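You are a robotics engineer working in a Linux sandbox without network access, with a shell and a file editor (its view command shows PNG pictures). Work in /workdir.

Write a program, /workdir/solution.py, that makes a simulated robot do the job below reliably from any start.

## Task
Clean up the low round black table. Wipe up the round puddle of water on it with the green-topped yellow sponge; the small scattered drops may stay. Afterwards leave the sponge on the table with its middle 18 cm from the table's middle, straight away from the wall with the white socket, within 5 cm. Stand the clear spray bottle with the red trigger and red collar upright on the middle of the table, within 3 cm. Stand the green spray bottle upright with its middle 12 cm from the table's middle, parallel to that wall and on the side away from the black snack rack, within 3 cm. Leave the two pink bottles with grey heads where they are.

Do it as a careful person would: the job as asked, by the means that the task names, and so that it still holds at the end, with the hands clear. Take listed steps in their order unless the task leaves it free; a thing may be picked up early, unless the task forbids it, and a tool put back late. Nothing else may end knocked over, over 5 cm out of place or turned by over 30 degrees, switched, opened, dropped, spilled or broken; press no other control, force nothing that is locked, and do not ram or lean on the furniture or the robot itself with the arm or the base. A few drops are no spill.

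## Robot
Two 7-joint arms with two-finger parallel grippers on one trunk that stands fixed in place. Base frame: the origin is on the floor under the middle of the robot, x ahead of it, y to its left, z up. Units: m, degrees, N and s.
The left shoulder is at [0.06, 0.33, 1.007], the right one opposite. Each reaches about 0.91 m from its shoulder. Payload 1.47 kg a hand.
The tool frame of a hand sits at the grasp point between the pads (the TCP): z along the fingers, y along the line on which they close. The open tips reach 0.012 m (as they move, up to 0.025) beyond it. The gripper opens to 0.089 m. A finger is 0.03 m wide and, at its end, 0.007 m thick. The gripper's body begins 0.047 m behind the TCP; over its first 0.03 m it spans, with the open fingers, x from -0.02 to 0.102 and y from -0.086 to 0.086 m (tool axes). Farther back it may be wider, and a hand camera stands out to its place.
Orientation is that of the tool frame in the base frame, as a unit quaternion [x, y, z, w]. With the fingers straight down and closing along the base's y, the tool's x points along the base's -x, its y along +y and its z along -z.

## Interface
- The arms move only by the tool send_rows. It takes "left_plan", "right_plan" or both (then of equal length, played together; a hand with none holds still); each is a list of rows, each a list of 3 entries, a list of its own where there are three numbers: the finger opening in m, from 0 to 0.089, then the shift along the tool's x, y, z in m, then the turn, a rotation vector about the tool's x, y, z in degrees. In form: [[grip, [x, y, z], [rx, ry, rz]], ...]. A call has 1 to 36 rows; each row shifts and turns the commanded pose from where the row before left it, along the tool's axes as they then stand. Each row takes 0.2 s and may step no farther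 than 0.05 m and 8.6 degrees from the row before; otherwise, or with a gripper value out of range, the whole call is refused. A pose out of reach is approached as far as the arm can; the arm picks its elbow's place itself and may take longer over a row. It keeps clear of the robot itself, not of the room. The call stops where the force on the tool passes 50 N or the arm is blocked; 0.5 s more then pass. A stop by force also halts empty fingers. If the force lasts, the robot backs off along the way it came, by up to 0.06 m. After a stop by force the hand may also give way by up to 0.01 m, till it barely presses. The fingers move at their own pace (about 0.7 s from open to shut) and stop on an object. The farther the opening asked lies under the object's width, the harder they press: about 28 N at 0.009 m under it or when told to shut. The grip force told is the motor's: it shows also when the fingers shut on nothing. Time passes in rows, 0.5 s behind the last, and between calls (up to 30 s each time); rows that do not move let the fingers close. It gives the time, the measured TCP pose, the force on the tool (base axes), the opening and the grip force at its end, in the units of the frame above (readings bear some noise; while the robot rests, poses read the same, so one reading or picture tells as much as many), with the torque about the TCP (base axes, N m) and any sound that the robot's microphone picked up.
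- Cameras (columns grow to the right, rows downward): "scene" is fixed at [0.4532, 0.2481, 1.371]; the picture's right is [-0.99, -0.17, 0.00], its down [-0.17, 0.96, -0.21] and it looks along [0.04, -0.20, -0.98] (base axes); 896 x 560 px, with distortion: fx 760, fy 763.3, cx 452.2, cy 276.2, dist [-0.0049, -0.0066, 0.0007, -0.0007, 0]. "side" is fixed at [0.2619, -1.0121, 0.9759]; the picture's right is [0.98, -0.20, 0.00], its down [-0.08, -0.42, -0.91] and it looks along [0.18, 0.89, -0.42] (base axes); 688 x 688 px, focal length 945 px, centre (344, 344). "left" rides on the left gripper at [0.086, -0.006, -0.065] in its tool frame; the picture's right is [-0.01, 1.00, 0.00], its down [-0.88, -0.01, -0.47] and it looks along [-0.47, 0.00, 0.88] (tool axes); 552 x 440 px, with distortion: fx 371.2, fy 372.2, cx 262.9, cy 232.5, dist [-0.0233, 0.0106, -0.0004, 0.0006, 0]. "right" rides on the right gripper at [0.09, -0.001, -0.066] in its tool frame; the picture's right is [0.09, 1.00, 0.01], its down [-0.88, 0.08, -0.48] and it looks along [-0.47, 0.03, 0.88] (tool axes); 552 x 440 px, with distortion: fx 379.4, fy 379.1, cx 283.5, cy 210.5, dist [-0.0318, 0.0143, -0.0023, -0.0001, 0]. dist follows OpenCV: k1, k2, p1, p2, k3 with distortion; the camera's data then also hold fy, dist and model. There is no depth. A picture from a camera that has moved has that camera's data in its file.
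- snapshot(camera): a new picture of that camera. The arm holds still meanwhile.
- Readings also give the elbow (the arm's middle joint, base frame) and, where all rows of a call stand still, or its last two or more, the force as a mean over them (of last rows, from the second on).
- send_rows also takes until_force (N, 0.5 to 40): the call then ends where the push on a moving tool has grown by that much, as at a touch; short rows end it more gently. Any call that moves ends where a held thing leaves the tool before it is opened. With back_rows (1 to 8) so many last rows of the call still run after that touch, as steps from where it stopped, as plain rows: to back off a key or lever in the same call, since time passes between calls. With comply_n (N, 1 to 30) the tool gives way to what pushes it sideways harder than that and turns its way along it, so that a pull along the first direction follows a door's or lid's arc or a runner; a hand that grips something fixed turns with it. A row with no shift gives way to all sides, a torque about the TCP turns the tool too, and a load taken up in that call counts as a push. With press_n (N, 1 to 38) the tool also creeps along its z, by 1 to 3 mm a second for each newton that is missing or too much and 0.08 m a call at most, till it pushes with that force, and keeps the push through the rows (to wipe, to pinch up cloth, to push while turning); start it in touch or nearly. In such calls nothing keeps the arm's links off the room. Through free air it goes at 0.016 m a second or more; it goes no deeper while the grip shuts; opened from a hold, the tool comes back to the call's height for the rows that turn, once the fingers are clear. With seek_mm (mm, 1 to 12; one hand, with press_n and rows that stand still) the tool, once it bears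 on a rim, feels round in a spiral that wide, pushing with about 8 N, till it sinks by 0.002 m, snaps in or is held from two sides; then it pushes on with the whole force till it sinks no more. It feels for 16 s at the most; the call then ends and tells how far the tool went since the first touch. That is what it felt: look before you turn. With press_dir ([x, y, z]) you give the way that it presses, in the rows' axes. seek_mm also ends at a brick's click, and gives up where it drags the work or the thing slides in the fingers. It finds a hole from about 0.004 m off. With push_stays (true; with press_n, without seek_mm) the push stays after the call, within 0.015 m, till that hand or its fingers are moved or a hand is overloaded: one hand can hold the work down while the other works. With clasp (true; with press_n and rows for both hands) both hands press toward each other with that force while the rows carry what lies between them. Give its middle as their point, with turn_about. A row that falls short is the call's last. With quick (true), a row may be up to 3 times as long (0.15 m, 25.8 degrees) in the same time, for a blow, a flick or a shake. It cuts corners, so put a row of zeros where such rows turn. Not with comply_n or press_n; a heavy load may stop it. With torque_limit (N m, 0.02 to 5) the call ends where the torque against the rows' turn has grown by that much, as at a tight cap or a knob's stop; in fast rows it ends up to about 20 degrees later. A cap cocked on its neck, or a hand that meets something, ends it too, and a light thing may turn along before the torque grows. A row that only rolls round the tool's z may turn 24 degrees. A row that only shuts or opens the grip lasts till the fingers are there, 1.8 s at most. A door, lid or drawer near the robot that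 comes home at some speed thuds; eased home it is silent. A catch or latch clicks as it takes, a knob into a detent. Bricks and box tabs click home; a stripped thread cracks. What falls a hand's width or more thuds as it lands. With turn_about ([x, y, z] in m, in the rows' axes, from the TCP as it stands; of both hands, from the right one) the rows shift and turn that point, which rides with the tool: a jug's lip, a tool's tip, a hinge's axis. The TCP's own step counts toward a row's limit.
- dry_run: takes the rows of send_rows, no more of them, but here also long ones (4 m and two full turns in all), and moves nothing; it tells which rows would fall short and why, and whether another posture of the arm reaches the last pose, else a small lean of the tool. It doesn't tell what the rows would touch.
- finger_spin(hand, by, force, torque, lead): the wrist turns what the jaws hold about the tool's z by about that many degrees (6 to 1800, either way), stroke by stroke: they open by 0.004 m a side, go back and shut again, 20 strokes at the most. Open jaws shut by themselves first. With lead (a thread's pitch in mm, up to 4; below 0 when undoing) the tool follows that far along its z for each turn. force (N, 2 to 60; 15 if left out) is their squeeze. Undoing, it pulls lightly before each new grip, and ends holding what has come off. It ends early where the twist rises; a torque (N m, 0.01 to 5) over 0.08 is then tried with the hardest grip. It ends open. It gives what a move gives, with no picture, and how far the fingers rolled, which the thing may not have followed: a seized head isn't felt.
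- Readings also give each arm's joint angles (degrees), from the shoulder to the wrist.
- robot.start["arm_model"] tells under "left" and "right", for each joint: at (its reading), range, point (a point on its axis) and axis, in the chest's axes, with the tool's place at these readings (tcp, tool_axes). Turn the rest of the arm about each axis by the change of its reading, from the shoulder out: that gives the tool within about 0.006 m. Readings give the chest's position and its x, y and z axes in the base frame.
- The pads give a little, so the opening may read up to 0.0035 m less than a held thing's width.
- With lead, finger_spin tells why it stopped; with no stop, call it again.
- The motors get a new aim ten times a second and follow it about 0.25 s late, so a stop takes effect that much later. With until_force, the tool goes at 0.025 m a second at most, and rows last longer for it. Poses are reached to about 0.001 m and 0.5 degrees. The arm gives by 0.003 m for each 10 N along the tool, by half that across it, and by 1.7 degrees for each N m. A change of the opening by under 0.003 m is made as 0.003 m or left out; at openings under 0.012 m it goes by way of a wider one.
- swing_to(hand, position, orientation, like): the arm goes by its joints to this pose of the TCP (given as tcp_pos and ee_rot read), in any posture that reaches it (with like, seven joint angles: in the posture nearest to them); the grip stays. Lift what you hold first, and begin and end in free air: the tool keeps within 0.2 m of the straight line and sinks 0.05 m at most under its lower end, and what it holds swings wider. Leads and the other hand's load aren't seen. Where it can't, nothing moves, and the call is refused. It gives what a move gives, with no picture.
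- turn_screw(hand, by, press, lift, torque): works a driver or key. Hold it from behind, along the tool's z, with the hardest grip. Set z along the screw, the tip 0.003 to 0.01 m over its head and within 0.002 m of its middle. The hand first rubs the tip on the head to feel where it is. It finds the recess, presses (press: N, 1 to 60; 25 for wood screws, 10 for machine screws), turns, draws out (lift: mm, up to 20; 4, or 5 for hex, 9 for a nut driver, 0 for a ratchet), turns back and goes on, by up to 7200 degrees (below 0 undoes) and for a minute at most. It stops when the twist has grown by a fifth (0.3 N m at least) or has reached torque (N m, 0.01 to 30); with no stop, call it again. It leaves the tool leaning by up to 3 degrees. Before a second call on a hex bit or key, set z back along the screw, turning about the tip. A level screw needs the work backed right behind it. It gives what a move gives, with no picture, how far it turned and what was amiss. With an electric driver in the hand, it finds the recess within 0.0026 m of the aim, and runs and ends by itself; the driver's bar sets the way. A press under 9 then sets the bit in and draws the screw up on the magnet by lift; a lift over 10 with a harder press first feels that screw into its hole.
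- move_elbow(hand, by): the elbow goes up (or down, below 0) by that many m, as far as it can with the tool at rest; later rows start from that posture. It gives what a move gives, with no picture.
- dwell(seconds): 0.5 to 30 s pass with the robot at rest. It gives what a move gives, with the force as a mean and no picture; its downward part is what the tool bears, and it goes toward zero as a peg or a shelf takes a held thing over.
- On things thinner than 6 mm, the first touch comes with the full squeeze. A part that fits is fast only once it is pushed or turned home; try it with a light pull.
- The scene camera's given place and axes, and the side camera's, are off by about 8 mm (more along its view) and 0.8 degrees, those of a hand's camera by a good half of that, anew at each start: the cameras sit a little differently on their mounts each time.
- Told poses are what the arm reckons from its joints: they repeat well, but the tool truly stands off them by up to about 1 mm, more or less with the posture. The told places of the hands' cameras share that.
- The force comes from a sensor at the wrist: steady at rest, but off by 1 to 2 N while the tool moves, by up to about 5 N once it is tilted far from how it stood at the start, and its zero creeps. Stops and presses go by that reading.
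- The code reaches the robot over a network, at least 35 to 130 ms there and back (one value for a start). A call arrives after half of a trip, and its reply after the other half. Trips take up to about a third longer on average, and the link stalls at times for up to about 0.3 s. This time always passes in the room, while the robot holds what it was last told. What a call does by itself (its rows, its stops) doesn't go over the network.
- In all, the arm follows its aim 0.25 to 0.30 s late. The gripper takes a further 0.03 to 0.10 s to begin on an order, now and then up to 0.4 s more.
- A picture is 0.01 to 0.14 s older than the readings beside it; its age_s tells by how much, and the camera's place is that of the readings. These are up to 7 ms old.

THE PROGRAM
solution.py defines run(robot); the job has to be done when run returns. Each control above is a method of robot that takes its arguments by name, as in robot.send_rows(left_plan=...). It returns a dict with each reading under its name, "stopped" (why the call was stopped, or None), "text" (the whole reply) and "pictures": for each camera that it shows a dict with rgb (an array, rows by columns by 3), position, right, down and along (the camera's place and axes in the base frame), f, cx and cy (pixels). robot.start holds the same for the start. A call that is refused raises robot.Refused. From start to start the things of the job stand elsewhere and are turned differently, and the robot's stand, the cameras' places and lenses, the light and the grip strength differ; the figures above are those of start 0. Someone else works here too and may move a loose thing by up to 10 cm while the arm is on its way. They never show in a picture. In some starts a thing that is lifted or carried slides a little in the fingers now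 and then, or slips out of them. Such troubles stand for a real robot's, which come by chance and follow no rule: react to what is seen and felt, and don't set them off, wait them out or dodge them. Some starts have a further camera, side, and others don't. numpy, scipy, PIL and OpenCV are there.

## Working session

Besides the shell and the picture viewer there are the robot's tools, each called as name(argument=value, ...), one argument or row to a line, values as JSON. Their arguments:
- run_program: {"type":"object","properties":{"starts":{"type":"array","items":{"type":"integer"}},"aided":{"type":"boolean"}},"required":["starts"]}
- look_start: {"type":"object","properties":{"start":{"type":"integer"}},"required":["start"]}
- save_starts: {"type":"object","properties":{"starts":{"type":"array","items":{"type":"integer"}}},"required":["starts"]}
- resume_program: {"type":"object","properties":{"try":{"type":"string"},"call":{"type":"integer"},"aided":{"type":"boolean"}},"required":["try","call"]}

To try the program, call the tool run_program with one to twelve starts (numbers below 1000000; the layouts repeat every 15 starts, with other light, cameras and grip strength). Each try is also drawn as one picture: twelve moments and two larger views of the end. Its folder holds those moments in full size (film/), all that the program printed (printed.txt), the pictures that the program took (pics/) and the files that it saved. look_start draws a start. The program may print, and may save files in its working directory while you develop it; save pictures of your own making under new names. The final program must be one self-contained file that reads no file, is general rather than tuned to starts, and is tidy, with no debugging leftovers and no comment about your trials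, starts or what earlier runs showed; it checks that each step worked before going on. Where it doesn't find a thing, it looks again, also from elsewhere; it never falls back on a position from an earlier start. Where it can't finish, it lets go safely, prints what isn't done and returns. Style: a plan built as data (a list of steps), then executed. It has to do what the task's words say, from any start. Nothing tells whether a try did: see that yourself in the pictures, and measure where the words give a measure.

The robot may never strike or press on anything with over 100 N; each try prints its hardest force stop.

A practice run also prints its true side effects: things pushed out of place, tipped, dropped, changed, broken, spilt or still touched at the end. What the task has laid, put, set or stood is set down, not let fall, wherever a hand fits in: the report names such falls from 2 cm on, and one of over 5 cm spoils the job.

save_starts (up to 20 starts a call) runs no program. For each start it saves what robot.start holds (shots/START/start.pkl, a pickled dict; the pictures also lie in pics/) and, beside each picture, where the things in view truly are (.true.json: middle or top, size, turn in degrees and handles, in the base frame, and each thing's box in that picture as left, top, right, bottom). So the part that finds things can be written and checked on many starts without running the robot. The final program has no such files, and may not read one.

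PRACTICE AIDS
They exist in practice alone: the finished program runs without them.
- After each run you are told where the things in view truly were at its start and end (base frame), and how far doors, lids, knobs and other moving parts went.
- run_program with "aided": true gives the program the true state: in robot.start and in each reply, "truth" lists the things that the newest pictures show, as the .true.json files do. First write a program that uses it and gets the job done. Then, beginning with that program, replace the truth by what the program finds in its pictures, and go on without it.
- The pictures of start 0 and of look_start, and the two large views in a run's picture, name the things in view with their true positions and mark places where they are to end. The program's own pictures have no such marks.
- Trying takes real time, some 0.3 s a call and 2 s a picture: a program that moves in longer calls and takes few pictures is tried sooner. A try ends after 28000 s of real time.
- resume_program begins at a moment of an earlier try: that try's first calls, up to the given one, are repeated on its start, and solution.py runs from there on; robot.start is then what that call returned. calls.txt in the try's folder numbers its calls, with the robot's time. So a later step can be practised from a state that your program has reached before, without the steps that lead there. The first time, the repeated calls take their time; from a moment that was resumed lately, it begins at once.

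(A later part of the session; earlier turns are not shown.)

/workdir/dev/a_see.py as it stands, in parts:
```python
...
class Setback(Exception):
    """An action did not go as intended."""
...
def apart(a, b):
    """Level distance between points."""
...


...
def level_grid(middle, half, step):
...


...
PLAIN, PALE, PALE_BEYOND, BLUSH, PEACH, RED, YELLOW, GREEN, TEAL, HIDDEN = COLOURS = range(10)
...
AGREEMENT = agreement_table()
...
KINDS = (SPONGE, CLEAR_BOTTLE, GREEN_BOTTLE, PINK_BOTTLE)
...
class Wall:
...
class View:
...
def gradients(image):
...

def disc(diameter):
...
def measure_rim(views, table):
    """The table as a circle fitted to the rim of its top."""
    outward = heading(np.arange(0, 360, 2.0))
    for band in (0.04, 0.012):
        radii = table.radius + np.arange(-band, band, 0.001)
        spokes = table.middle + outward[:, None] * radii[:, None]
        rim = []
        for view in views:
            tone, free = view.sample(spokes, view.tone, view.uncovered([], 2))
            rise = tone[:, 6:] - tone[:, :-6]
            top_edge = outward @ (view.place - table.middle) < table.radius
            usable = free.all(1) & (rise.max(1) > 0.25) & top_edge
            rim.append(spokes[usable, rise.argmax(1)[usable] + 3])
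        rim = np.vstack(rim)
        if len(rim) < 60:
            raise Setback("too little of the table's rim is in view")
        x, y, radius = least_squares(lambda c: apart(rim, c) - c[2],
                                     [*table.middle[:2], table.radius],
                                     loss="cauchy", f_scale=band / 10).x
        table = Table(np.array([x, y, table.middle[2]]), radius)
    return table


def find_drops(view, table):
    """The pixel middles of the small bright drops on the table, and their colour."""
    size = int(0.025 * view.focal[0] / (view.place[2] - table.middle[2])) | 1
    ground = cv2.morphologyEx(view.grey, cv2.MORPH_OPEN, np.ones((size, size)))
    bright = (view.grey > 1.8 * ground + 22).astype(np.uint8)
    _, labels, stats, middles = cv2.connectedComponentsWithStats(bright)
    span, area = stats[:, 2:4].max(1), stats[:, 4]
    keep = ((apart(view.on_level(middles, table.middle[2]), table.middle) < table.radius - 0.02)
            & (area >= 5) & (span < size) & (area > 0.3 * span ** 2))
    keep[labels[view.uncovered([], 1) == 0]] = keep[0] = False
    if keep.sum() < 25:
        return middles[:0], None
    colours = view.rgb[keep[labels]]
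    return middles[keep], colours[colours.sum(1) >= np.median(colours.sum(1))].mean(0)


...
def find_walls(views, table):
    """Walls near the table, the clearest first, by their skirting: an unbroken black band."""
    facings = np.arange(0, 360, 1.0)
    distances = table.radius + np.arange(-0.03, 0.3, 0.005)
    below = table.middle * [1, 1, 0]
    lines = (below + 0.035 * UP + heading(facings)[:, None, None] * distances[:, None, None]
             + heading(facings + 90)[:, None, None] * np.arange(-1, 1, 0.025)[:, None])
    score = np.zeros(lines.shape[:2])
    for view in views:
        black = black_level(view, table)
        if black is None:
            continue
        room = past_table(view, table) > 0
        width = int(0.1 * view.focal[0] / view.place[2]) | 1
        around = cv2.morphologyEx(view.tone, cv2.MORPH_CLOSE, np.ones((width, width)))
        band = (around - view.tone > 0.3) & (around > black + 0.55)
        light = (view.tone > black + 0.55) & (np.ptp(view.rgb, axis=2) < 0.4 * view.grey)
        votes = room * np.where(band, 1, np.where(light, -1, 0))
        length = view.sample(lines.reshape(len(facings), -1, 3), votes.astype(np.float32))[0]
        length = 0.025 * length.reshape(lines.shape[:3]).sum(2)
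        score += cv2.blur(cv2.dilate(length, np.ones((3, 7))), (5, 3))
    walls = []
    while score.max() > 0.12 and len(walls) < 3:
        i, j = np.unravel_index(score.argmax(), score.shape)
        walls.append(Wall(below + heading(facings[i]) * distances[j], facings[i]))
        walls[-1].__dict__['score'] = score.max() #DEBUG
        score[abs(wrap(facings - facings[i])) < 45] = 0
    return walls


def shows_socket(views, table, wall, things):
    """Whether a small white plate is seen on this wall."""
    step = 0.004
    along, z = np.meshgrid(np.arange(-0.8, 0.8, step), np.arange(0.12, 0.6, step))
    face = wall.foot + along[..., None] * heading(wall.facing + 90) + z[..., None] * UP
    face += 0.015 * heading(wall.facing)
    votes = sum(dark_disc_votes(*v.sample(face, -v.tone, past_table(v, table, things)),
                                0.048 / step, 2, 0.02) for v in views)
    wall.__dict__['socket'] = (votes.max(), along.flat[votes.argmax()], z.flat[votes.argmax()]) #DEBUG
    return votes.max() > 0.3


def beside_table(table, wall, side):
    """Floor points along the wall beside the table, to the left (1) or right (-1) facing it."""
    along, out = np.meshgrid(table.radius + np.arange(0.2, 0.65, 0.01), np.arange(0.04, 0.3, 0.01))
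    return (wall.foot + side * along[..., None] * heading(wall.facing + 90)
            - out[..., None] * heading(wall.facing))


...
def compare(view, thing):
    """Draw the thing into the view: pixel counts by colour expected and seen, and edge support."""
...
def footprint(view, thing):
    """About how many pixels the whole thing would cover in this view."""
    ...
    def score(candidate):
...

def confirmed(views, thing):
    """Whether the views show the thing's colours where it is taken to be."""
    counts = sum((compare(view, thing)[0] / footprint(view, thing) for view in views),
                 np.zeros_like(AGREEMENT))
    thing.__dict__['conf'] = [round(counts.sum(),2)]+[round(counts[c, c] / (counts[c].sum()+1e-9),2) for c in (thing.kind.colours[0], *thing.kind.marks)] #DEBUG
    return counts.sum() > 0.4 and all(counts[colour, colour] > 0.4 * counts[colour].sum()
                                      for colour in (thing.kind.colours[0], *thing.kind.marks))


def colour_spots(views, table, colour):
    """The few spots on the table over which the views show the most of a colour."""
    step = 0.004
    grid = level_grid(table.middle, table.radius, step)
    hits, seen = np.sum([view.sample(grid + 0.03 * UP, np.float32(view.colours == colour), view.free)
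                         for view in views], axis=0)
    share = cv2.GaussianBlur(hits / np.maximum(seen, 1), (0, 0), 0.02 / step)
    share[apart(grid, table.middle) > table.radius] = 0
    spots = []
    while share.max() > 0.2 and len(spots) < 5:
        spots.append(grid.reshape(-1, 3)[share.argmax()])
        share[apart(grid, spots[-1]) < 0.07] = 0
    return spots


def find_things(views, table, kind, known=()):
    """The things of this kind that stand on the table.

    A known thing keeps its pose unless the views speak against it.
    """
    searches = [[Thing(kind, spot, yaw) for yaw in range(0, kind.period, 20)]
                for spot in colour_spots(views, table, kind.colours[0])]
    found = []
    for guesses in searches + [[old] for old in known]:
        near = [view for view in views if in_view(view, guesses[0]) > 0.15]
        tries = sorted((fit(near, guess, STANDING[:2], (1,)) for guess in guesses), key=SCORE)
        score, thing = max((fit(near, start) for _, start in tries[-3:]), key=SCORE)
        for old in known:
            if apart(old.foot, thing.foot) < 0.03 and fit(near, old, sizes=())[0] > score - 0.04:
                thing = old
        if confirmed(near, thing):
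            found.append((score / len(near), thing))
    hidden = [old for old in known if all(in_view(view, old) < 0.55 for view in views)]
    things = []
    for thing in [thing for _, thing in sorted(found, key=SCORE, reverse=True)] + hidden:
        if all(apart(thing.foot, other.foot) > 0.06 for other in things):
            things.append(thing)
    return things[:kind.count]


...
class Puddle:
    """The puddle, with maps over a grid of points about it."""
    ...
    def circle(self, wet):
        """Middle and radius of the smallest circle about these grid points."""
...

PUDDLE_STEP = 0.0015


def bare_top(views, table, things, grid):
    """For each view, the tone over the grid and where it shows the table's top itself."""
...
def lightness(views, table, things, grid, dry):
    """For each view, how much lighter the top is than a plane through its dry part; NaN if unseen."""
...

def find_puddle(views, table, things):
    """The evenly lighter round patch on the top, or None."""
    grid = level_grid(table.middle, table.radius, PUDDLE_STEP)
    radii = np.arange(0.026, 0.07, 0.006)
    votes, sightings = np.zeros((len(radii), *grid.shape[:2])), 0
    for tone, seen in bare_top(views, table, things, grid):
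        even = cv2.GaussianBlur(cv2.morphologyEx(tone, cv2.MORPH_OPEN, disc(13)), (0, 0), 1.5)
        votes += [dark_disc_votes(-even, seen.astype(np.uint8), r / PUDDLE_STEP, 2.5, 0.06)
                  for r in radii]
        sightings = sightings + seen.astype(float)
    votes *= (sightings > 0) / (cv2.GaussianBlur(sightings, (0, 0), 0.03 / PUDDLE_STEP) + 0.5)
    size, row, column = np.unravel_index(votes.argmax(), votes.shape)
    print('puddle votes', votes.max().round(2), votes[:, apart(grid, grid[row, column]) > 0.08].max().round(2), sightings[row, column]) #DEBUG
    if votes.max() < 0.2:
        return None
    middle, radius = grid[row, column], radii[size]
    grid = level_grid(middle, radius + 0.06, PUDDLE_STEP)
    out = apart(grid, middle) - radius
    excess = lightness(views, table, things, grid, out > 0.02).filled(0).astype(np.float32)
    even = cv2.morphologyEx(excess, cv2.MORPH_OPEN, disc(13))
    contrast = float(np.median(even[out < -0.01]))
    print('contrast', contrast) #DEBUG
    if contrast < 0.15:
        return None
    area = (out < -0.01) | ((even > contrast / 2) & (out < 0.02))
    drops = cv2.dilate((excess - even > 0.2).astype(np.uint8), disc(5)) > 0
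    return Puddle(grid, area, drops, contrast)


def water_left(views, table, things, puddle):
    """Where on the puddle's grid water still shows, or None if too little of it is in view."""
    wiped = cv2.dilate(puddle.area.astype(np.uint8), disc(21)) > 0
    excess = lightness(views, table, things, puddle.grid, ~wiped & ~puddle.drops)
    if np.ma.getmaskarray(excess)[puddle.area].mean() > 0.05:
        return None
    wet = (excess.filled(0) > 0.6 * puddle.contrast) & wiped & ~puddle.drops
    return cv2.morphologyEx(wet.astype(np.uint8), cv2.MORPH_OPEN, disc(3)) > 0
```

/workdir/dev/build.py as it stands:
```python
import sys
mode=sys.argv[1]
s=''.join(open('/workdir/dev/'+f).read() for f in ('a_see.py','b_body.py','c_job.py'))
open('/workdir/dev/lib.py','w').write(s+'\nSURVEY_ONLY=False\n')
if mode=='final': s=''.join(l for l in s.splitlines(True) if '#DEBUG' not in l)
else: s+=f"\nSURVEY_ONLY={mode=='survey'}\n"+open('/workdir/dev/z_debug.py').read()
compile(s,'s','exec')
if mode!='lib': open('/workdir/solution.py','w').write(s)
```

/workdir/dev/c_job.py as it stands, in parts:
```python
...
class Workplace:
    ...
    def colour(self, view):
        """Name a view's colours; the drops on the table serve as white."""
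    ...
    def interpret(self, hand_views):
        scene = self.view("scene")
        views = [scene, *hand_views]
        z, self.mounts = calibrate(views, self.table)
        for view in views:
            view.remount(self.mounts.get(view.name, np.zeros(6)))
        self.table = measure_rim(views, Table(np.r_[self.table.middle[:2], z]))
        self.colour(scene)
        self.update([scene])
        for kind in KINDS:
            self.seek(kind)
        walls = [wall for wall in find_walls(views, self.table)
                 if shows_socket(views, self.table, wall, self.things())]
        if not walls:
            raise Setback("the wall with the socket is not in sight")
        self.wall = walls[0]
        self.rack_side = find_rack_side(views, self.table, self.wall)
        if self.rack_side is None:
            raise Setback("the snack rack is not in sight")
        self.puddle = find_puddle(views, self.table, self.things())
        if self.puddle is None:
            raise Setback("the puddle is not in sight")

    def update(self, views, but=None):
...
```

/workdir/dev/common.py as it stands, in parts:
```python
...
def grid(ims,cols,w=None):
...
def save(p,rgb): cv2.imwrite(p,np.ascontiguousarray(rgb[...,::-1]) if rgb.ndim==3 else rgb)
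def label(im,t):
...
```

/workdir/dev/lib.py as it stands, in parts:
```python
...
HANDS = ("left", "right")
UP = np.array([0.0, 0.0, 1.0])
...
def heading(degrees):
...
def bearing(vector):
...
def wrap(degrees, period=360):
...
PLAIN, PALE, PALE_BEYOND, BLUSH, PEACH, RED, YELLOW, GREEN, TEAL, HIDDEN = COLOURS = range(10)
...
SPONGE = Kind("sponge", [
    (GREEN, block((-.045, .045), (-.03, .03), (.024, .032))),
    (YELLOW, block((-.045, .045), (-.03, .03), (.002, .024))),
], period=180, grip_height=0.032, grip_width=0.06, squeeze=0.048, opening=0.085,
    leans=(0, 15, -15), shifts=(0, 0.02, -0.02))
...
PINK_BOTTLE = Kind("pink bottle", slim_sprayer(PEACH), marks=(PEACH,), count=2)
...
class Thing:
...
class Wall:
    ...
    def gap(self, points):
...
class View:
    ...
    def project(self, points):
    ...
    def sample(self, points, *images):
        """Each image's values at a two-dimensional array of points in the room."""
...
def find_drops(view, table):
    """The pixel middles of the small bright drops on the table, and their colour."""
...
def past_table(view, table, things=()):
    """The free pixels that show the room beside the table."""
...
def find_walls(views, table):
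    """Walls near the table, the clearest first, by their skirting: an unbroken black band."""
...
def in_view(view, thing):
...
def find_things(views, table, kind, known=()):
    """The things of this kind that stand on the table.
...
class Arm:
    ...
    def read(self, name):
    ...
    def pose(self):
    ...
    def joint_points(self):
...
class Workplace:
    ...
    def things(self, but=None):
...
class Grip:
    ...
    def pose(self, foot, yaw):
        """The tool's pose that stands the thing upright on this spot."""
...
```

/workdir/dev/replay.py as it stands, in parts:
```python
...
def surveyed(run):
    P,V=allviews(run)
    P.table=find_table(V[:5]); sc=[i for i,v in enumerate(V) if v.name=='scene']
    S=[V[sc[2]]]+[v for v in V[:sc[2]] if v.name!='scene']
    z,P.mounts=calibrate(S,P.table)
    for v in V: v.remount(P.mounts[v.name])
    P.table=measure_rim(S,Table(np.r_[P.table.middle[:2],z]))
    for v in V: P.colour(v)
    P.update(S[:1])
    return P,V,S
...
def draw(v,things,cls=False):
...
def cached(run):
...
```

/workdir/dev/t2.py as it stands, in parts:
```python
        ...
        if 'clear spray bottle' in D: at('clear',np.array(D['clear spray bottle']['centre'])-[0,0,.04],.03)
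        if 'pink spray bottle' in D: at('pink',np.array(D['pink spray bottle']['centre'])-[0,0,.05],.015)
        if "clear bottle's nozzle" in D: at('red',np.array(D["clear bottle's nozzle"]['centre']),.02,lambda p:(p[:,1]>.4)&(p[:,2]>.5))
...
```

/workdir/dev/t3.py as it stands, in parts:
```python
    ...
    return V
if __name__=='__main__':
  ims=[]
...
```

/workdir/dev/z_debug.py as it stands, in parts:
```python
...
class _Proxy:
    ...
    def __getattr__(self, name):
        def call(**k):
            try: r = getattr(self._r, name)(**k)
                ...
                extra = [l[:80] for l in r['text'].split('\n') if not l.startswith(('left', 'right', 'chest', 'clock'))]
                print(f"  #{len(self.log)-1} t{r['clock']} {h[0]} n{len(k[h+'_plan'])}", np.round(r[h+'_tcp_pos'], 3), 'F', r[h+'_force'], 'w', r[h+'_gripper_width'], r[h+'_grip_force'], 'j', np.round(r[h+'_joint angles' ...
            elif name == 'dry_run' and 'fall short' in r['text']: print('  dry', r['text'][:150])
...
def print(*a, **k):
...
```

View /tmp/a.png

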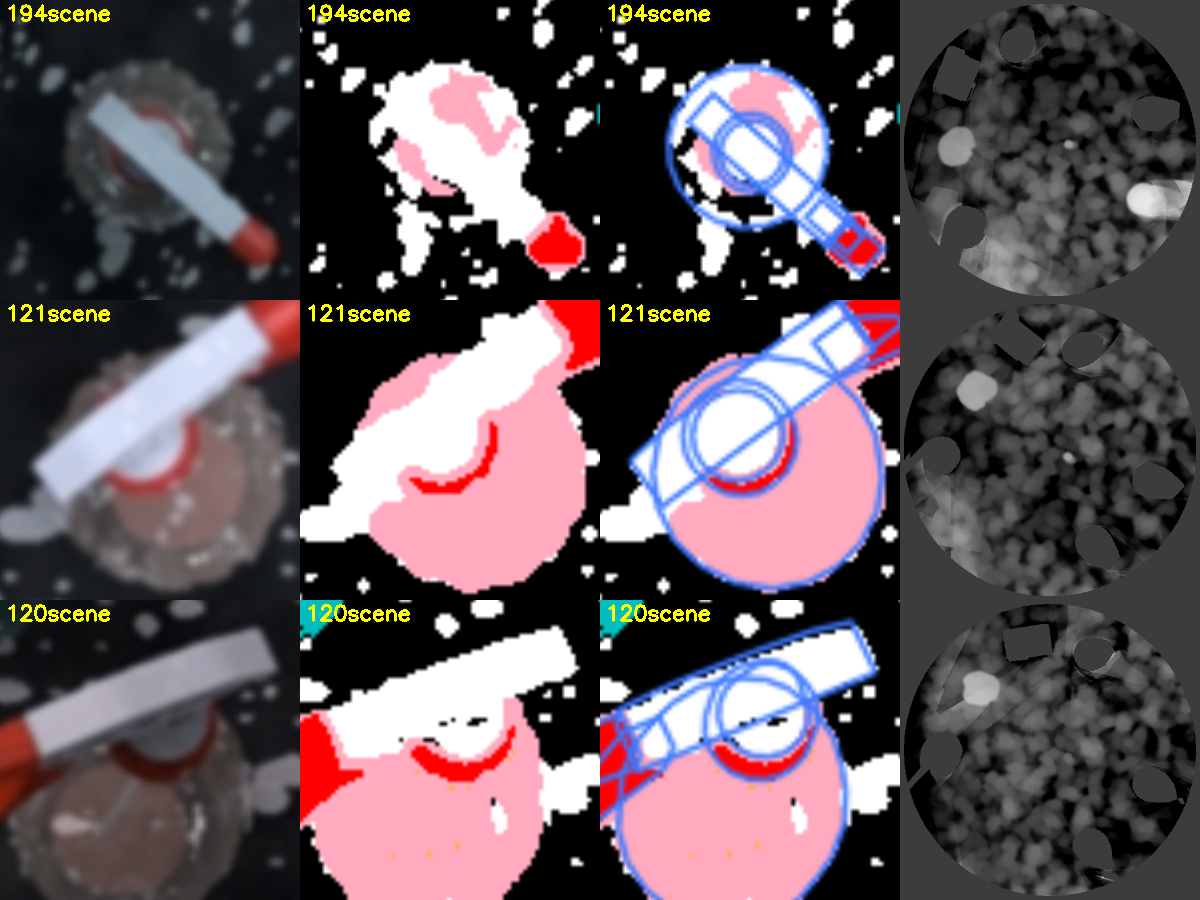

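```bash
cd /workdir/dev && cat > t7.py <<'E'
from replay import *
ims=[]
for run in range(8):
    P,V,S=cached(run)
    if run==7:
        v=V[-1]; m,w=find_drops(v,P.table); c=v.rgb[m[:,1].round().astype(int),m[:,0].round().astype(int)]; print(w,np.median(c,0),len(m), np.percentile(c[:,0]/c[:,2],[5,25,50,75,95]))
    wall=find_walls(S,P.table)[0]
    step=.004
    along, z = np.meshgrid(np.arange(0.4, -0.8, -step), np.arange(0.6, 0.0, -step))
    face = wall.foot + along[..., None] * heading(wall.facing + 90) + z[..., None] * UP
    print(run,[(round(w.facing),round(w.gap(P.table.middle),3),round(w.score,2)) for w in find_walls(S,P.table)])
    L=[]
    for v in S:
        im,f=v.sample(face,v.rgb,past_table(v,P.table,P.things())); L.append((f[55:95,130:170].mean(),label((im*(.3+.7*f[...,None])).astype(np.uint8),f'{run}:{v.i}{v.name[0]}')))
    ims+=[x[1] for x in sorted(L,key=lambda x:-x[0])[:5]]
save('/tmp/a.png',grid(ims,5))
E
python3 -W ignore t7.py
```

```text
0 [(43, 0.44, 1.65), (274, 0.345, 0.15)]
1 [(50, 0.391, 1.35), (269, 0.321, 0.28)]
2 [(46, 0.414, 1.84)]
3 [(44, 0.417, 1.13)]
4 [(47, 0.435, 1.22)]
5 [(42, 0.446, 1.58)]
6 [(5, 0.45, 1.64)]
[ 99.9796 107.4007 110.9144] [83.7756 93.8187 98.4783] 90 [0.8175 0.8428 0.8584 0.8734 0.8853]
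7 [(7, 0.445, 2.85)]
```

View /tmp/a.png

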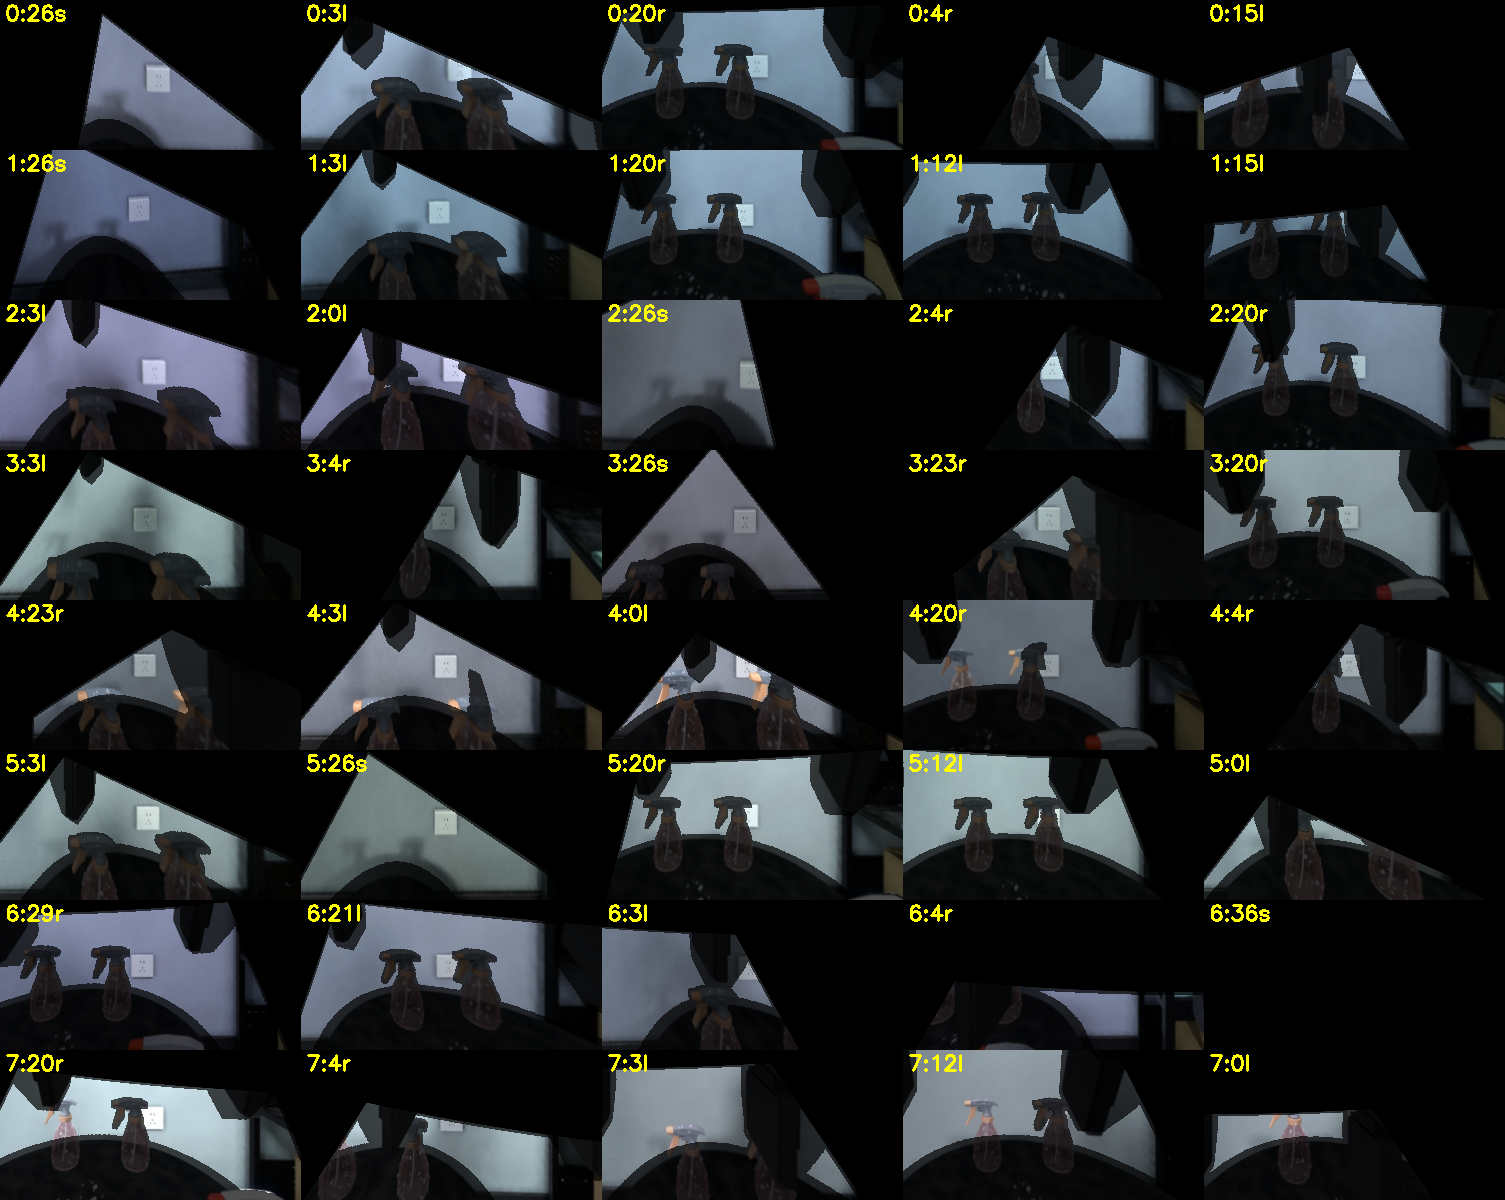

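```bash
cd /workdir/dev && python3 - <<'E'
a=open('a_see.py').read()
a=a.replace("return middles[keep], colours[colours.sum(1) >= np.median(colours.sum(1))].mean(0)",
"""tint = np.median(colours / colours.mean(1, keepdims=True), axis=0)
    return middles[keep], tint * np.percentile(colours.mean(1), 75)""")
a=a.replace('''    walls = []
    while score.max() > 0.12 and len(walls) < 3:''','''    walls, least = [], max(0.12, score.max() / 2)
    while score.max() > least:''')
i=a.index('def shows_socket('); j=a.index('def beside_table(')
a=a[:i]+'''def socket_likeness(views, table, wall, things):
    """How clearly a small, light square stands out on this wall (0 to 1)."""
    step, half = 0.004, 11
    along, z = np.meshgrid(np.arange(-0.8, 0.8, step), np.arange(0.12, 0.6, step))
    face = wall.foot + along[..., None] * heading(wall.facing + 90) + z[..., None] * UP
    best = 0.0
    for view in views:
        tone, free = view.sample(face, view.tone, past_table(view, table, things))
        slopes, sides = np.abs(gradients(tone)), []
        for axis, slope, other in zip((1, 0), slopes, slopes[::-1]):
            edge = free * np.float32(slope > np.maximum(0.012, 2.5 * other))
            run = cv2.dilate(cv2.blur(edge, (1, 17) if axis else (17, 1)), disc(5))
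            sides += [np.roll(run, shift, axis) for shift in (half, -half)]
        light = cv2.erode(tone, disc(2 * half + 9)) > np.percentile(view.tone, 90) - 1
        best = max(best, (np.sort(sides, axis=0)[1] * light).max())
        m = np.sort(sides, axis=0)[1] * light; wall.__dict__.setdefault('socket', []).append((round(m.max(), 2), round(along.flat[m.argmax()], 2), round(z.flat[m.argmax()], 2))) #DEBUG
    return best


'''+a[j:]
i=a.index('def confirmed('); j=a.index('def colour_spots(')
a=a[:i]+'''def confirmed(views, thing, expected=False):
    """Whether the views show the thing where it is taken to be.

    A thing that is not expected there has to show its marks.
    """
    counts = sum((compare(view, thing)[0] / footprint(view, thing) for view in views),
                 np.zeros_like(AGREEMENT))
    body, slack = thing.kind.colours[0], 0.01 if expected else 0
    thing.__dict__['conf'] = [round(counts.sum(),2), round(counts[body, PLAIN] / (counts[body].sum() + 1e-9), 2)]+[round(counts[c, c] / (counts[c].sum()+1e-9),2) for c in (body, *thing.kind.marks)] #DEBUG
    return (counts.sum() > 0.4 and counts[body, PLAIN] < 0.45 * counts[body].sum()
            and all(counts[c, c] + slack > 0.25 * counts[c].sum() for c in (body, *thing.kind.marks)))


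'''+a[j:]
a=a.replace('''        if confirmed(near, thing):
            found''','''        if confirmed(near, thing, any(apart(old.foot, thing.foot) < 0.03 for old in known)):
            found''')
i=a.index('def find_puddle('); j=a.index('def water_left(')
a=a[:i]+'''def lightest_patch(views, table, things):
    """The middle of the patch, far wider than a drop, that most outshines the top about it."""
    grid = level_grid(table.middle, table.radius, 0.003)
    rises = []
    for tone, seen in bare_top(views, table, things, grid):
        even = cv2.erode(tone * seen, disc(13))
        usable = np.float32(even > 0)
        ground = cv2.blur(even, (45, 45)) / np.maximum(cv2.blur(usable, (45, 45)), 1e-3)
        rises.append(np.ma.masked_where(usable == 0, even - ground))
    rise = cv2.GaussianBlur(np.ma.median(np.ma.stack(rises), axis=0).filled(0), (0, 0), 3)
    print('rise', rise.max().round(2), rise[apart(grid, grid.reshape(-1, 3)[rise.argmax()]) > 0.06].max().round(2)) #DEBUG
    return grid.reshape(-1, 3)[rise.argmax()]


def find_puddle(views, table, things):
    """The evenly lighter round patch on the top, or None."""
    middle = lightest_patch(views, table, things)
    grid = level_grid(middle, 0.12, 0.0015)
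    out = apart(grid, middle)
    excess = lightness(views, table, things, grid, out > 0.08).filled(0).astype(np.float32)
    even = cv2.morphologyEx(excess, cv2.MORPH_OPEN, disc(13))
    contrast = float(np.median(even[out < 0.02]))
    _, patches = cv2.connectedComponents(
        cv2.morphologyEx(np.uint8(even > 0.6 * contrast), cv2.MORPH_OPEN, disc(21)))
    area = patches == patches.flat[out.argmin()]
    print('contrast', round(contrast, 2), area.sum(), out[area].max().round(3)) #DEBUG
    if contrast < 0.2 or out[area].max() > 0.11:
        return None
    drops = cv2.dilate(np.uint8(excess - even > 0.2), disc(5)) > 0
    return Puddle(grid, area, drops, contrast)


'''+a[j:]
a=a.replace("PUDDLE_STEP = 0.0015\n\n\n","")
open('a_see.py','w').write(a)
c=open('c_job.py').read()
c=c.replace('''        self.colour(scene)
        self.update([scene])
''','''        for view in views:
            self.colour(view)
        self.update(hand_views)
        self.update([scene])
''')
c=c.replace('''        walls = [wall for wall in find_walls(views, self.table)
                 if shows_socket(views, self.table, wall, self.things())]
        if not walls:
            raise Setback("the wall with the socket is not in sight")
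        self.wall = walls[0]
''','''        self.wall = max(find_walls(views, self.table), default=None,
                        key=lambda wall: socket_likeness(views, self.table, wall, self.things()))
        if self.wall is None:
            raise Setback("the wall is not in sight")
''')
open('c_job.py','w').write(c)
r=open('replay.py').read().replace("P.update(S[:1])","P.update(S[1:]); P.update(S[:1])")
open('replay.py','w').write(r)
E
python3 build.py lib; cat > t7.py <<'E'
from replay import *
for run in sys.argv[1:]:
    t=time.time(); P,V,S=cached(run); 
    print('==',run,round(time.time()-t),[len(P.known[k]) for k in KINDS])
    wall=find_walls(S,P.table)[0]
    for f in (0,90,180,270):
        w=Wall(P.table.middle*[1,1,0]+wall.gap(P.table.middle)*heading(wall.facing+f),wall.facing+f); socket_likeness(S,P.table,w,P.things()); print(sorted(w.socket)[-2:],end=' ')
    print()
    p=find_puddle(S,P.table,P.things()); q=find_puddle(S[:1],P.table,P.things()); print(p.circle(p.area), q and q.circle(q.area))
E
python3 -W ignore t7.py 0 1 2 3 4 5 6 7 | paste -sd' ' | sed 's/==/\n==/g'
```

```text
== 0 11 [1, 1, 1, 2] [(1.0, -0.23, 0.26), (1.0, -0.23, 0.33)] [(0.0, -0.8, 0.12), (0.12, 0.29, 0.16)] [(0.06, 0.07, 0.13), (0.06, 0.26, 0.22)] [(0.47, -0.26, 0.34), (0.53, 0.11, 0.14)]  rise 0.53 0.25 contrast 0.6 2659 0.052 rise 0.58 0.27 contrast 0.6 2664 0.052 (array([0.3929, 0.02  , 0.3027]), 0.04724300384521484) (array([0.3929, 0.02  , 0.3027]), 0.04724300384521484) 
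== 1 10 [1, 1, 1, 2] [(1.0, -0.16, 0.34), (1.0, -0.16, 0.34)] [(0.12, -0.52, 0.28), (0.18, -0.02, 0.31)] [(0.12, 0.45, 0.16), (0.41, 0.14, 0.2)] [(0.53, -0.22, 0.38), (0.59, 0.25, 0.2)]  rise 0.55 0.28 contrast 0.58 2411 0.047 rise 0.57 0.29 contrast 0.56 2398 0.047 (array([ 0.42  , -0.1025,  0.2917]), 0.04530531311035156) (array([ 0.42  , -0.1025,  0.2917]), 0.04530531311035156) 
== 2 9 [1, 1, 1, 2] [(0.76, -0.04, 0.24), (1.0, -0.22, 0.3)] [(0.0, -0.8, 0.12), (0.18, 0.16, 0.26)] [(0.18, 0.39, 0.18), (0.59, 0.2, 0.16)] [(0.47, -0.37, 0.22), (0.59, -0.21, 0.42)]  rise 0.63 0.24 contrast 0.8 2533 0.053 rise 0.6 0.21 contrast 0.7 2580 0.053 (array([0.4053, 0.0227, 0.2967]), 0.048529682159423826) (array([0.4015, 0.0231, 0.2967]), 0.04891983413696289) 
== 3 9 [1, 1, 1, 2] [(1.0, -0.18, 0.33), (1.0, -0.17, 0.3)] [(0.0, -0.8, 0.12), (0.29, 0.21, 0.12)] [(0.0, -0.8, 0.12), (0.76, 0.05, 0.12)] [(0.35, 0.65, 0.16), (0.53, 0.12, 0.33)]  rise 0.48 0.24 contrast 0.55 2454 0.047 rise 0.37 0.25 contrast 0.47 2498 0.05 (array([ 0.3762, -0.0078,  0.2929]), 0.04527856063842774) (array([ 0.3757, -0.0083,  0.2929]), 0.04590158081054688) 
== 4 10 [1, 1, 1, 2] [(1.0, -0.18, 0.32), (1.0, -0.18, 0.32)] [(0.12, 0.0, 0.22), (0.24, 0.17, 0.26)] [(0.06, 0.31, 0.2), (0.06, 0.36, 0.24)] [(0.41, 0.12, 0.16), (0.59, -0.23, 0.42)]  rise 0.58 0.25 contrast 0.63 2551 0.051 rise 0.49 0.27 contrast 0.56 2549 0.05 (array([ 0.3992, -0.0595,  0.2925]), 0.046248340606689455) (array([ 0.3988, -0.0594,  0.2925]), 0.04581370162963867) 
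== 5 9 [1, 1, 1, 2] [(1.0, -0.2, 0.32), (1.0, -0.18, 0.29)] [(0.0, -0.8, 0.12), (0.24, 0.26, 0.28)] [(0.06, 0.31, 0.2), (0.12, 0.02, 0.33)] [(0.53, 0.13, 0.21), (0.59, -0.18, 0.4)]  rise 0.53 0.26 contrast 0.63 2465 0.049 rise 0.42 0.26 contrast 0.5 2478 0.055 (array([ 0.4223, -0.0398,  0.3018]), 0.04824556350708008) (array([ 0.423 , -0.0383,  0.3018]), 0.047841617584228516) 
== 6 7 [1, 1, 1, 2] [(0.88, -0.18, 0.33), (1.0, -0.17, 0.32)] [(0.12, -0.28, 0.27), (0.53, 0.21, 0.5)] [(0.12, 0.12, 0.27), (0.12, 0.13, 0.12)] [(0.71, -0.02, 0.56), (0.76, -0.25, 0.12)]  rise 0.56 0.25 contrast 0.55 2556 0.054 rise 0.51 0.25 contrast 0.5 2572 0.053 (array([ 0.2774, -0.3276,  0.304 ]), 0.04655451965332031) (array([ 0.2759, -0.3276,  0.304 ]), 0.046651081085205076) 
== 7 10 [1, 1, 1, 2] [(0.29, -0.12, 0.27), (0.94, -0.22, 0.32)] [(0.06, -0.07, 0.38), (0.06, 0.14, 0.16)] [(0.0, -0.8, 0.12), (0.12, 0.2, 0.39)] [(0.24, 0.08, 0.2), (1.0, 0.11, 0.14)]  rise 0.52 0.24 contrast 0.53 2584 0.053 rise 0.53 0.24 contrast 0.53 2658 0.053 (array([0.3967, 0.0067, 0.2969]), 0.04786514282226562) (array([0.3975, 0.0082, 0.2969]), 0.048675048828125)
```

```bash
cd /workdir/dev && cat > ev.py <<'E'
from replay import *
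def tthing(t,z):
    k={k.name:k for k in KINDS}.get(t['name'].replace('pink spray','pink'))
    if not k: return None
    if k is SPONGE: c=np.array(t['corners']); yaw=bearing(c[0]-c[1]); up=t['centre'][2]-.0165-z
    else: yaw=t['yaw']+180; up=t['centre'][2]-.07-z
    return Thing(k,np.r_[t['centre'][:2],z],yaw),up
if __name__=='__main__':
  for run in sys.argv[1:]:
    P,V,S=cached(run); errs=[]; n=0
    for v in V[V.index(S[0]):]:
        for t in v.truth or []:
            x=tthing(t,P.table.middle[2])
            if not x or x[0].kind is PINK_BOTTLE: continue
            x,up=x
            if up>.006 or any(v.readings[h+'_grip_force']>2 and apart(v.readings[h+'_tcp_pos'],x.foot)<.04 for h in HANDS): continue
            iv=in_view(v,x)
            if iv<.3: continue
            f=find_things([v],P.table,x.kind,[x]); n+=1
            e=apart(f[0].foot,x.foot) if f else None
            dy=abs(wrap(f[0].yaw-x.yaw,x.kind.period)) if f else None
            confirmed([v],x)
            if e is None or e>.006 or dy>8: print(run,v.i,v.name,x.kind.name,round(iv,2),e and round(e,4),dy and round(dy),x.conf)
    print(run,'n',n)
E
(python3 -W ignore ev.py 0 1 2 3 > /tmp/e1 & python3 -W ignore ev.py 4 5 6 7 > /tmp/e2; wait); cat /tmp/e1 /tmp/e2
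```

```text
0 65 scene sponge 0.46 0.0005 89 [0.46, 0.33, 0.61]
0 66 right sponge 1.03 0.0007 89 [1.03, 0.28, 0.72]
0 69 scene sponge 1.04 0.001 89 [1.04, 0.26, 0.71]
0 72 scene sponge 1.04 0.001 89 [1.04, 0.26, 0.71]
0 80 scene sponge 1.04 0.001 90 [1.04, 0.26, 0.71]
0 91 right sponge 0.31 0.0162 0.0 [0.31, 0.26, 0.61]
0 96 scene sponge 0.99 0.001 90 [0.99, 0.24, 0.74]
0 99 scene sponge 0.97 0.001 89 [0.97, 0.22, 0.75]
0 107 scene sponge 0.99 0.001 89 [0.99, 0.24, 0.74]
0 121 scene sponge 1.04 0.0017 89 [1.04, 0.25, 0.7]
0 n 52
1 n 63
2 26 scene sponge 1.05 0.0034 90 [1.05, 0.19, 0.71]
2 29 scene sponge 0.84 0.002 90 [0.84, 0.17, 0.7]
2 30 right sponge 1.03 0.0019 89 [1.03, 0.24, 0.72]
2 33 right sponge 1.01 0.0021 89 [1.01, 0.26, 0.7]
2 35 right sponge 0.94 0.0021 90 [0.94, 0.23, 0.74]
2 66 scene sponge 0.86 0.002 89 [0.86, 0.09, 0.78]
2 67 right sponge 1.03 0.0014 90 [1.03, 0.27, 0.72]
2 91 scene sponge 1.05 0.0028 89 [1.05, 0.18, 0.7]
2 92 right sponge 0.88 0.0024 89 [0.88, 0.12, 0.78]
2 97 scene sponge 1.05 0.002 89 [1.05, 0.19, 0.7]
2 100 scene sponge 1.05 0.002 89 [1.05, 0.18, 0.7]
2 108 scene sponge 1.05 0.002 89 [1.05, 0.19, 0.7]
2 111 left sponge 0.32 0.022 0.0 [0.32, 0.18, 0.39]
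2 118 scene sponge 1.05 0.0024 89 [1.05, 0.17, 0.71]
2 118 scene green spray bottle 0.51 0.002 169 [0.51, 0.02, 0.67]
2 119 left sponge 1.02 0.001 90 [1.02, 0.23, 0.69]
2 122 scene sponge 1.05 0.002 89 [1.05, 0.18, 0.71]
2 n 55
3 72 right clear spray bottle 0.48 0.0095 1 [0.48, 0.02, 0.92, 0.72]
3 n 43
4 26 scene sponge 1.03 0.0015 89 [1.03, 0.22, 0.71]
4 35 right sponge 1.02 0.0013 90 [1.02, 0.24, 0.72]
4 38 right sponge 1.01 0.0014 89 [1.01, 0.25, 0.71]
4 40 right sponge 0.9 0.0016 90 [0.9, 0.1, 0.54]
4 80 scene clear spray bottle 0.94 None None [0.94, 0.0, 0.21, 0.3]
4 81 right sponge 1.02 0.0013 89 [1.02, 0.27, 0.72]
4 86 right sponge 1.04 0.0004 89 [1.04, 0.12, 0.7]
4 89 right sponge 1.03 0.0007 90 [1.03, 0.13, 0.69]
4 91 right sponge 0.64 0.0024 88 [0.64, 0.0, 0.66]
4 107 right sponge 1.03 0.0013 88 [1.03, 0.22, 0.71]
4 112 scene sponge 1.04 0.0019 90 [1.04, 0.29, 0.71]
4 113 left sponge 1.03 0.0023 89 [1.03, 0.14, 0.64]
4 113 left clear spray bottle 0.52 0.0023 140 [0.52, 0.04, 0.8, 0.78]
4 115 scene sponge 1.04 0.0019 90 [1.04, 0.29, 0.71]
4 116 left sponge 1.03 0.0025 90 [1.03, 0.14, 0.08]
4 118 left sponge 1.02 None None [1.02, 0.0, 0.0]
4 122 left sponge 0.93 None None [0.93, 0.0, 0.0]
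4 123 scene sponge 1.04 0.0019 90 [1.04, 0.29, 0.71]
4 126 left sponge 0.94 0.0022 90 [0.94, 0.13, 0.71]
4 133 scene sponge 1.04 0.0018 90 [1.04, 0.29, 0.71]
4 134 left sponge 1.02 0.0022 89 [1.02, 0.14, 0.69]
4 137 scene sponge 1.04 0.0017 90 [1.04, 0.28, 0.72]
4 n 62
5 26 scene sponge 1.04 0.001 89 [1.04, 0.23, 0.73]
5 30 right sponge 1.02 0.0015 90 [1.02, 0.25, 0.72]
5 33 right sponge 1.01 0.0023 90 [1.01, 0.25, 0.71]
5 35 right sponge 0.73 0.0032 90 [0.73, 0.12, 0.85]
5 65 right sponge 1.02 0.0007 88 [1.02, 0.27, 0.71]
5 90 right sponge 0.98 0.0014 90 [0.98, 0.09, 0.71]
5 95 scene sponge 1.04 0.001 90 [1.04, 0.27, 0.72]
5 98 scene sponge 1.04 0.0009 90 [1.04, 0.27, 0.72]
5 106 scene sponge 1.04 0.0009 90 [1.04, 0.27, 0.73]
5 116 scene sponge 1.04 0.001 89 [1.04, 0.24, 0.73]
5 120 scene sponge 1.04 0.001 90 [1.04, 0.25, 0.73]
5 n 45
6 104 scene green spray bottle 0.39 0.0007 177 [0.39, 0.01, 0.94]
6 110 right sponge 1.02 None None [1.02, 0.0, 0.0]
6 114 right sponge 0.66 None None [0.66, 0.0, 0.0]
6 n 62
7 109 left sponge 1.02 None None [1.02, 0.04, 0.13]
7 113 left sponge 0.71 None None [0.71, 0.32, 0.04]
7 n 110
```

```bash
cd /workdir/dev && sed -i "s/yaw=bearing(c\[0\]-c\[1\]);/yaw=bearing(max(c[0]-c[1],c[1]-c[2],key=np.linalg.norm));/" ev.py && cat > t7.py <<'E'
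from replay import *
ims=[]
for run,ii in ((4,(80,118)),(6,(110,)),(7,(109,))):
    P,V,S=cached(run)
    for v in V:
        if v.i in ii: ims+=[cv2.resize(draw(v,[],c),(414,330)) for c in (0,1)]
    for n in ('scene','left','right'):
        print(run,n,[(v.i,len(m),w if w is None else w.round().astype(int).tolist()) for v in V if v.name==n for m,w in [find_drops(v,P.table)] if any(abs(v.i-i)<14 and [u for u in V if u.i==i][0].name==n for i in ii)])
save('/tmp/a.png',grid(ims,4))
E
python3 -W ignore t7.py
```

```text
4 scene [(70, 167, [110, 108, 116]), (80, 39, [125, 123, 133]), (85, 53, [125, 123, 134]), (88, 84, [121, 118, 129])]
4 left [(113, 179, [137, 137, 141]), (116, 155, [152, 152, 157]), (118, 62, [184, 182, 188]), (122, 73, [173, 172, 177]), (126, 92, [152, 152, 158])]
4 right []
6 scene []
6 left []
6 right [(101, 174, [168, 170, 185]), (105, 178, [150, 152, 165]), (108, 131, [160, 162, 176]), (110, 58, [156, 158, 172]), (114, 76, [166, 168, 182]), (118, 99, [136, 138, 150])]
7 scene []
7 left [(104, 159, [140, 139, 147]), (107, 150, [153, 151, 159]), (109, 116, [165, 163, 172]), (113, 105, [175, 172, 181]), (117, 94, [160, 157, 166])]
7 right []
```

View /tmp/a.png

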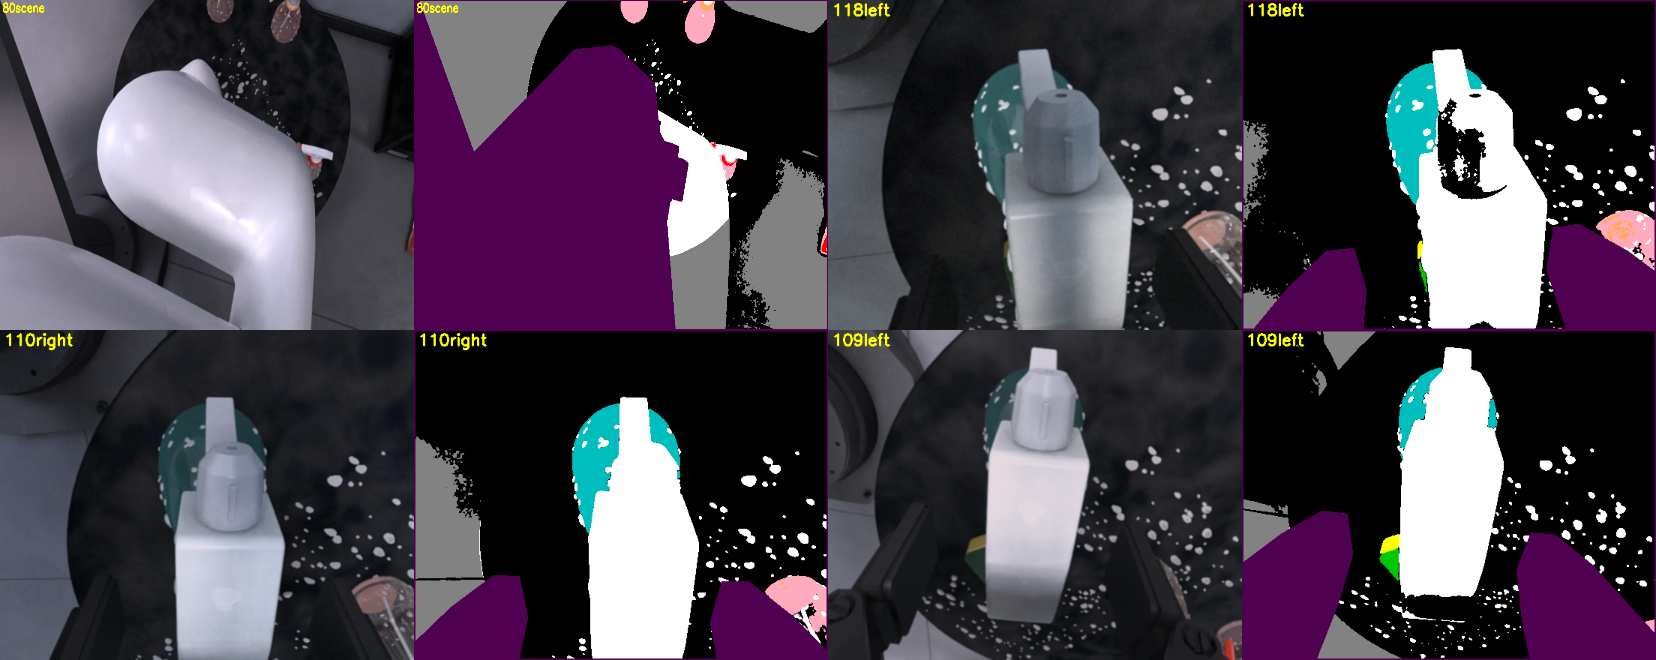

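```bash
cd /workdir/dev && cat > t7.py <<'E'
from replay import *
L=[]
for run in range(8):
    P,V,S=cached(run)
    for v in V:
        if v.name=='scene':
            m=cv2.morphologyEx(np.uint8(v.colours==PALE),cv2.MORPH_OPEN,disc(27))
            if m.sum()>900:
                P.arms[0].readings.update(v.readings); im=v.rgb.astype(np.uint8); im[v.free==0]=im[v.free==0]*[1,.6,1]; im=np.ascontiguousarray(im)
                for a in P.arms:
                    q=v.project(np.vstack([a.joint_points(),a.pose[:3]])).astype(int); cv2.polylines(im,[q.astype(np.int32)],False,(0,255,0),2)
                    for k,p in enumerate(q): cv2.putText(im,str(k),tuple(map(int,p)),0,1,(255,255,0),2)
                L.append((m.sum(),label(cv2.resize(im,(400,300)),f'{run}:{v.i}')))
print(len(L),sorted(x[0] for x in L)); print(np.array(P.arms[0].model['point']),np.array(P.arms[0].model['axis']),P.arms[0].model['at'])
save('/tmp/a.png',grid([x[1] for x in sorted(L,key=lambda x:-int(x[0]))[:6]],3))
E
python3 -W ignore t7.py
```

```text
44 [919, 926, 946, 946, 946, 970, 971, 978, 1039, 1106, 1283, 1332, 1350, 1384, 1392, 1393, 1394, 1394, 1396, 1396, 1396, 1397, 1398, 1398, 1882, 1906, 2073, 2170, 2177, 2185, 2208, 2234, 2235, 2235, 2236, 2463, 2617, 5134, 5213, 9191, 9482, 10900, 12540, 20160]
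[[ 0.06    0.33    0.    ]
 [ 0.06    0.33    0.    ]
 [ 0.3163  0.3093  0.1405]
 [ 0.3402  0.2977  0.0952]
 [ 0.4824  0.2216 -0.2167]
 [ 0.4824  0.2216 -0.2167]
 [ 0.5366  0.1683 -0.3138]] [[ 0.      0.     -1.    ]
 [ 0.0804  0.9968  0.    ]
 [-0.8748  0.0706 -0.4794]
 [ 0.1668  0.9727 -0.1613]
 [-0.1967  0.1931  0.9613]
 [ 0.7016  0.7126  0.0004]
 [ 0.     -0.0006  1.    ]] [4.61, 61.35, 10.59, 105.97, -35.89, 16.02, -135.39]
```

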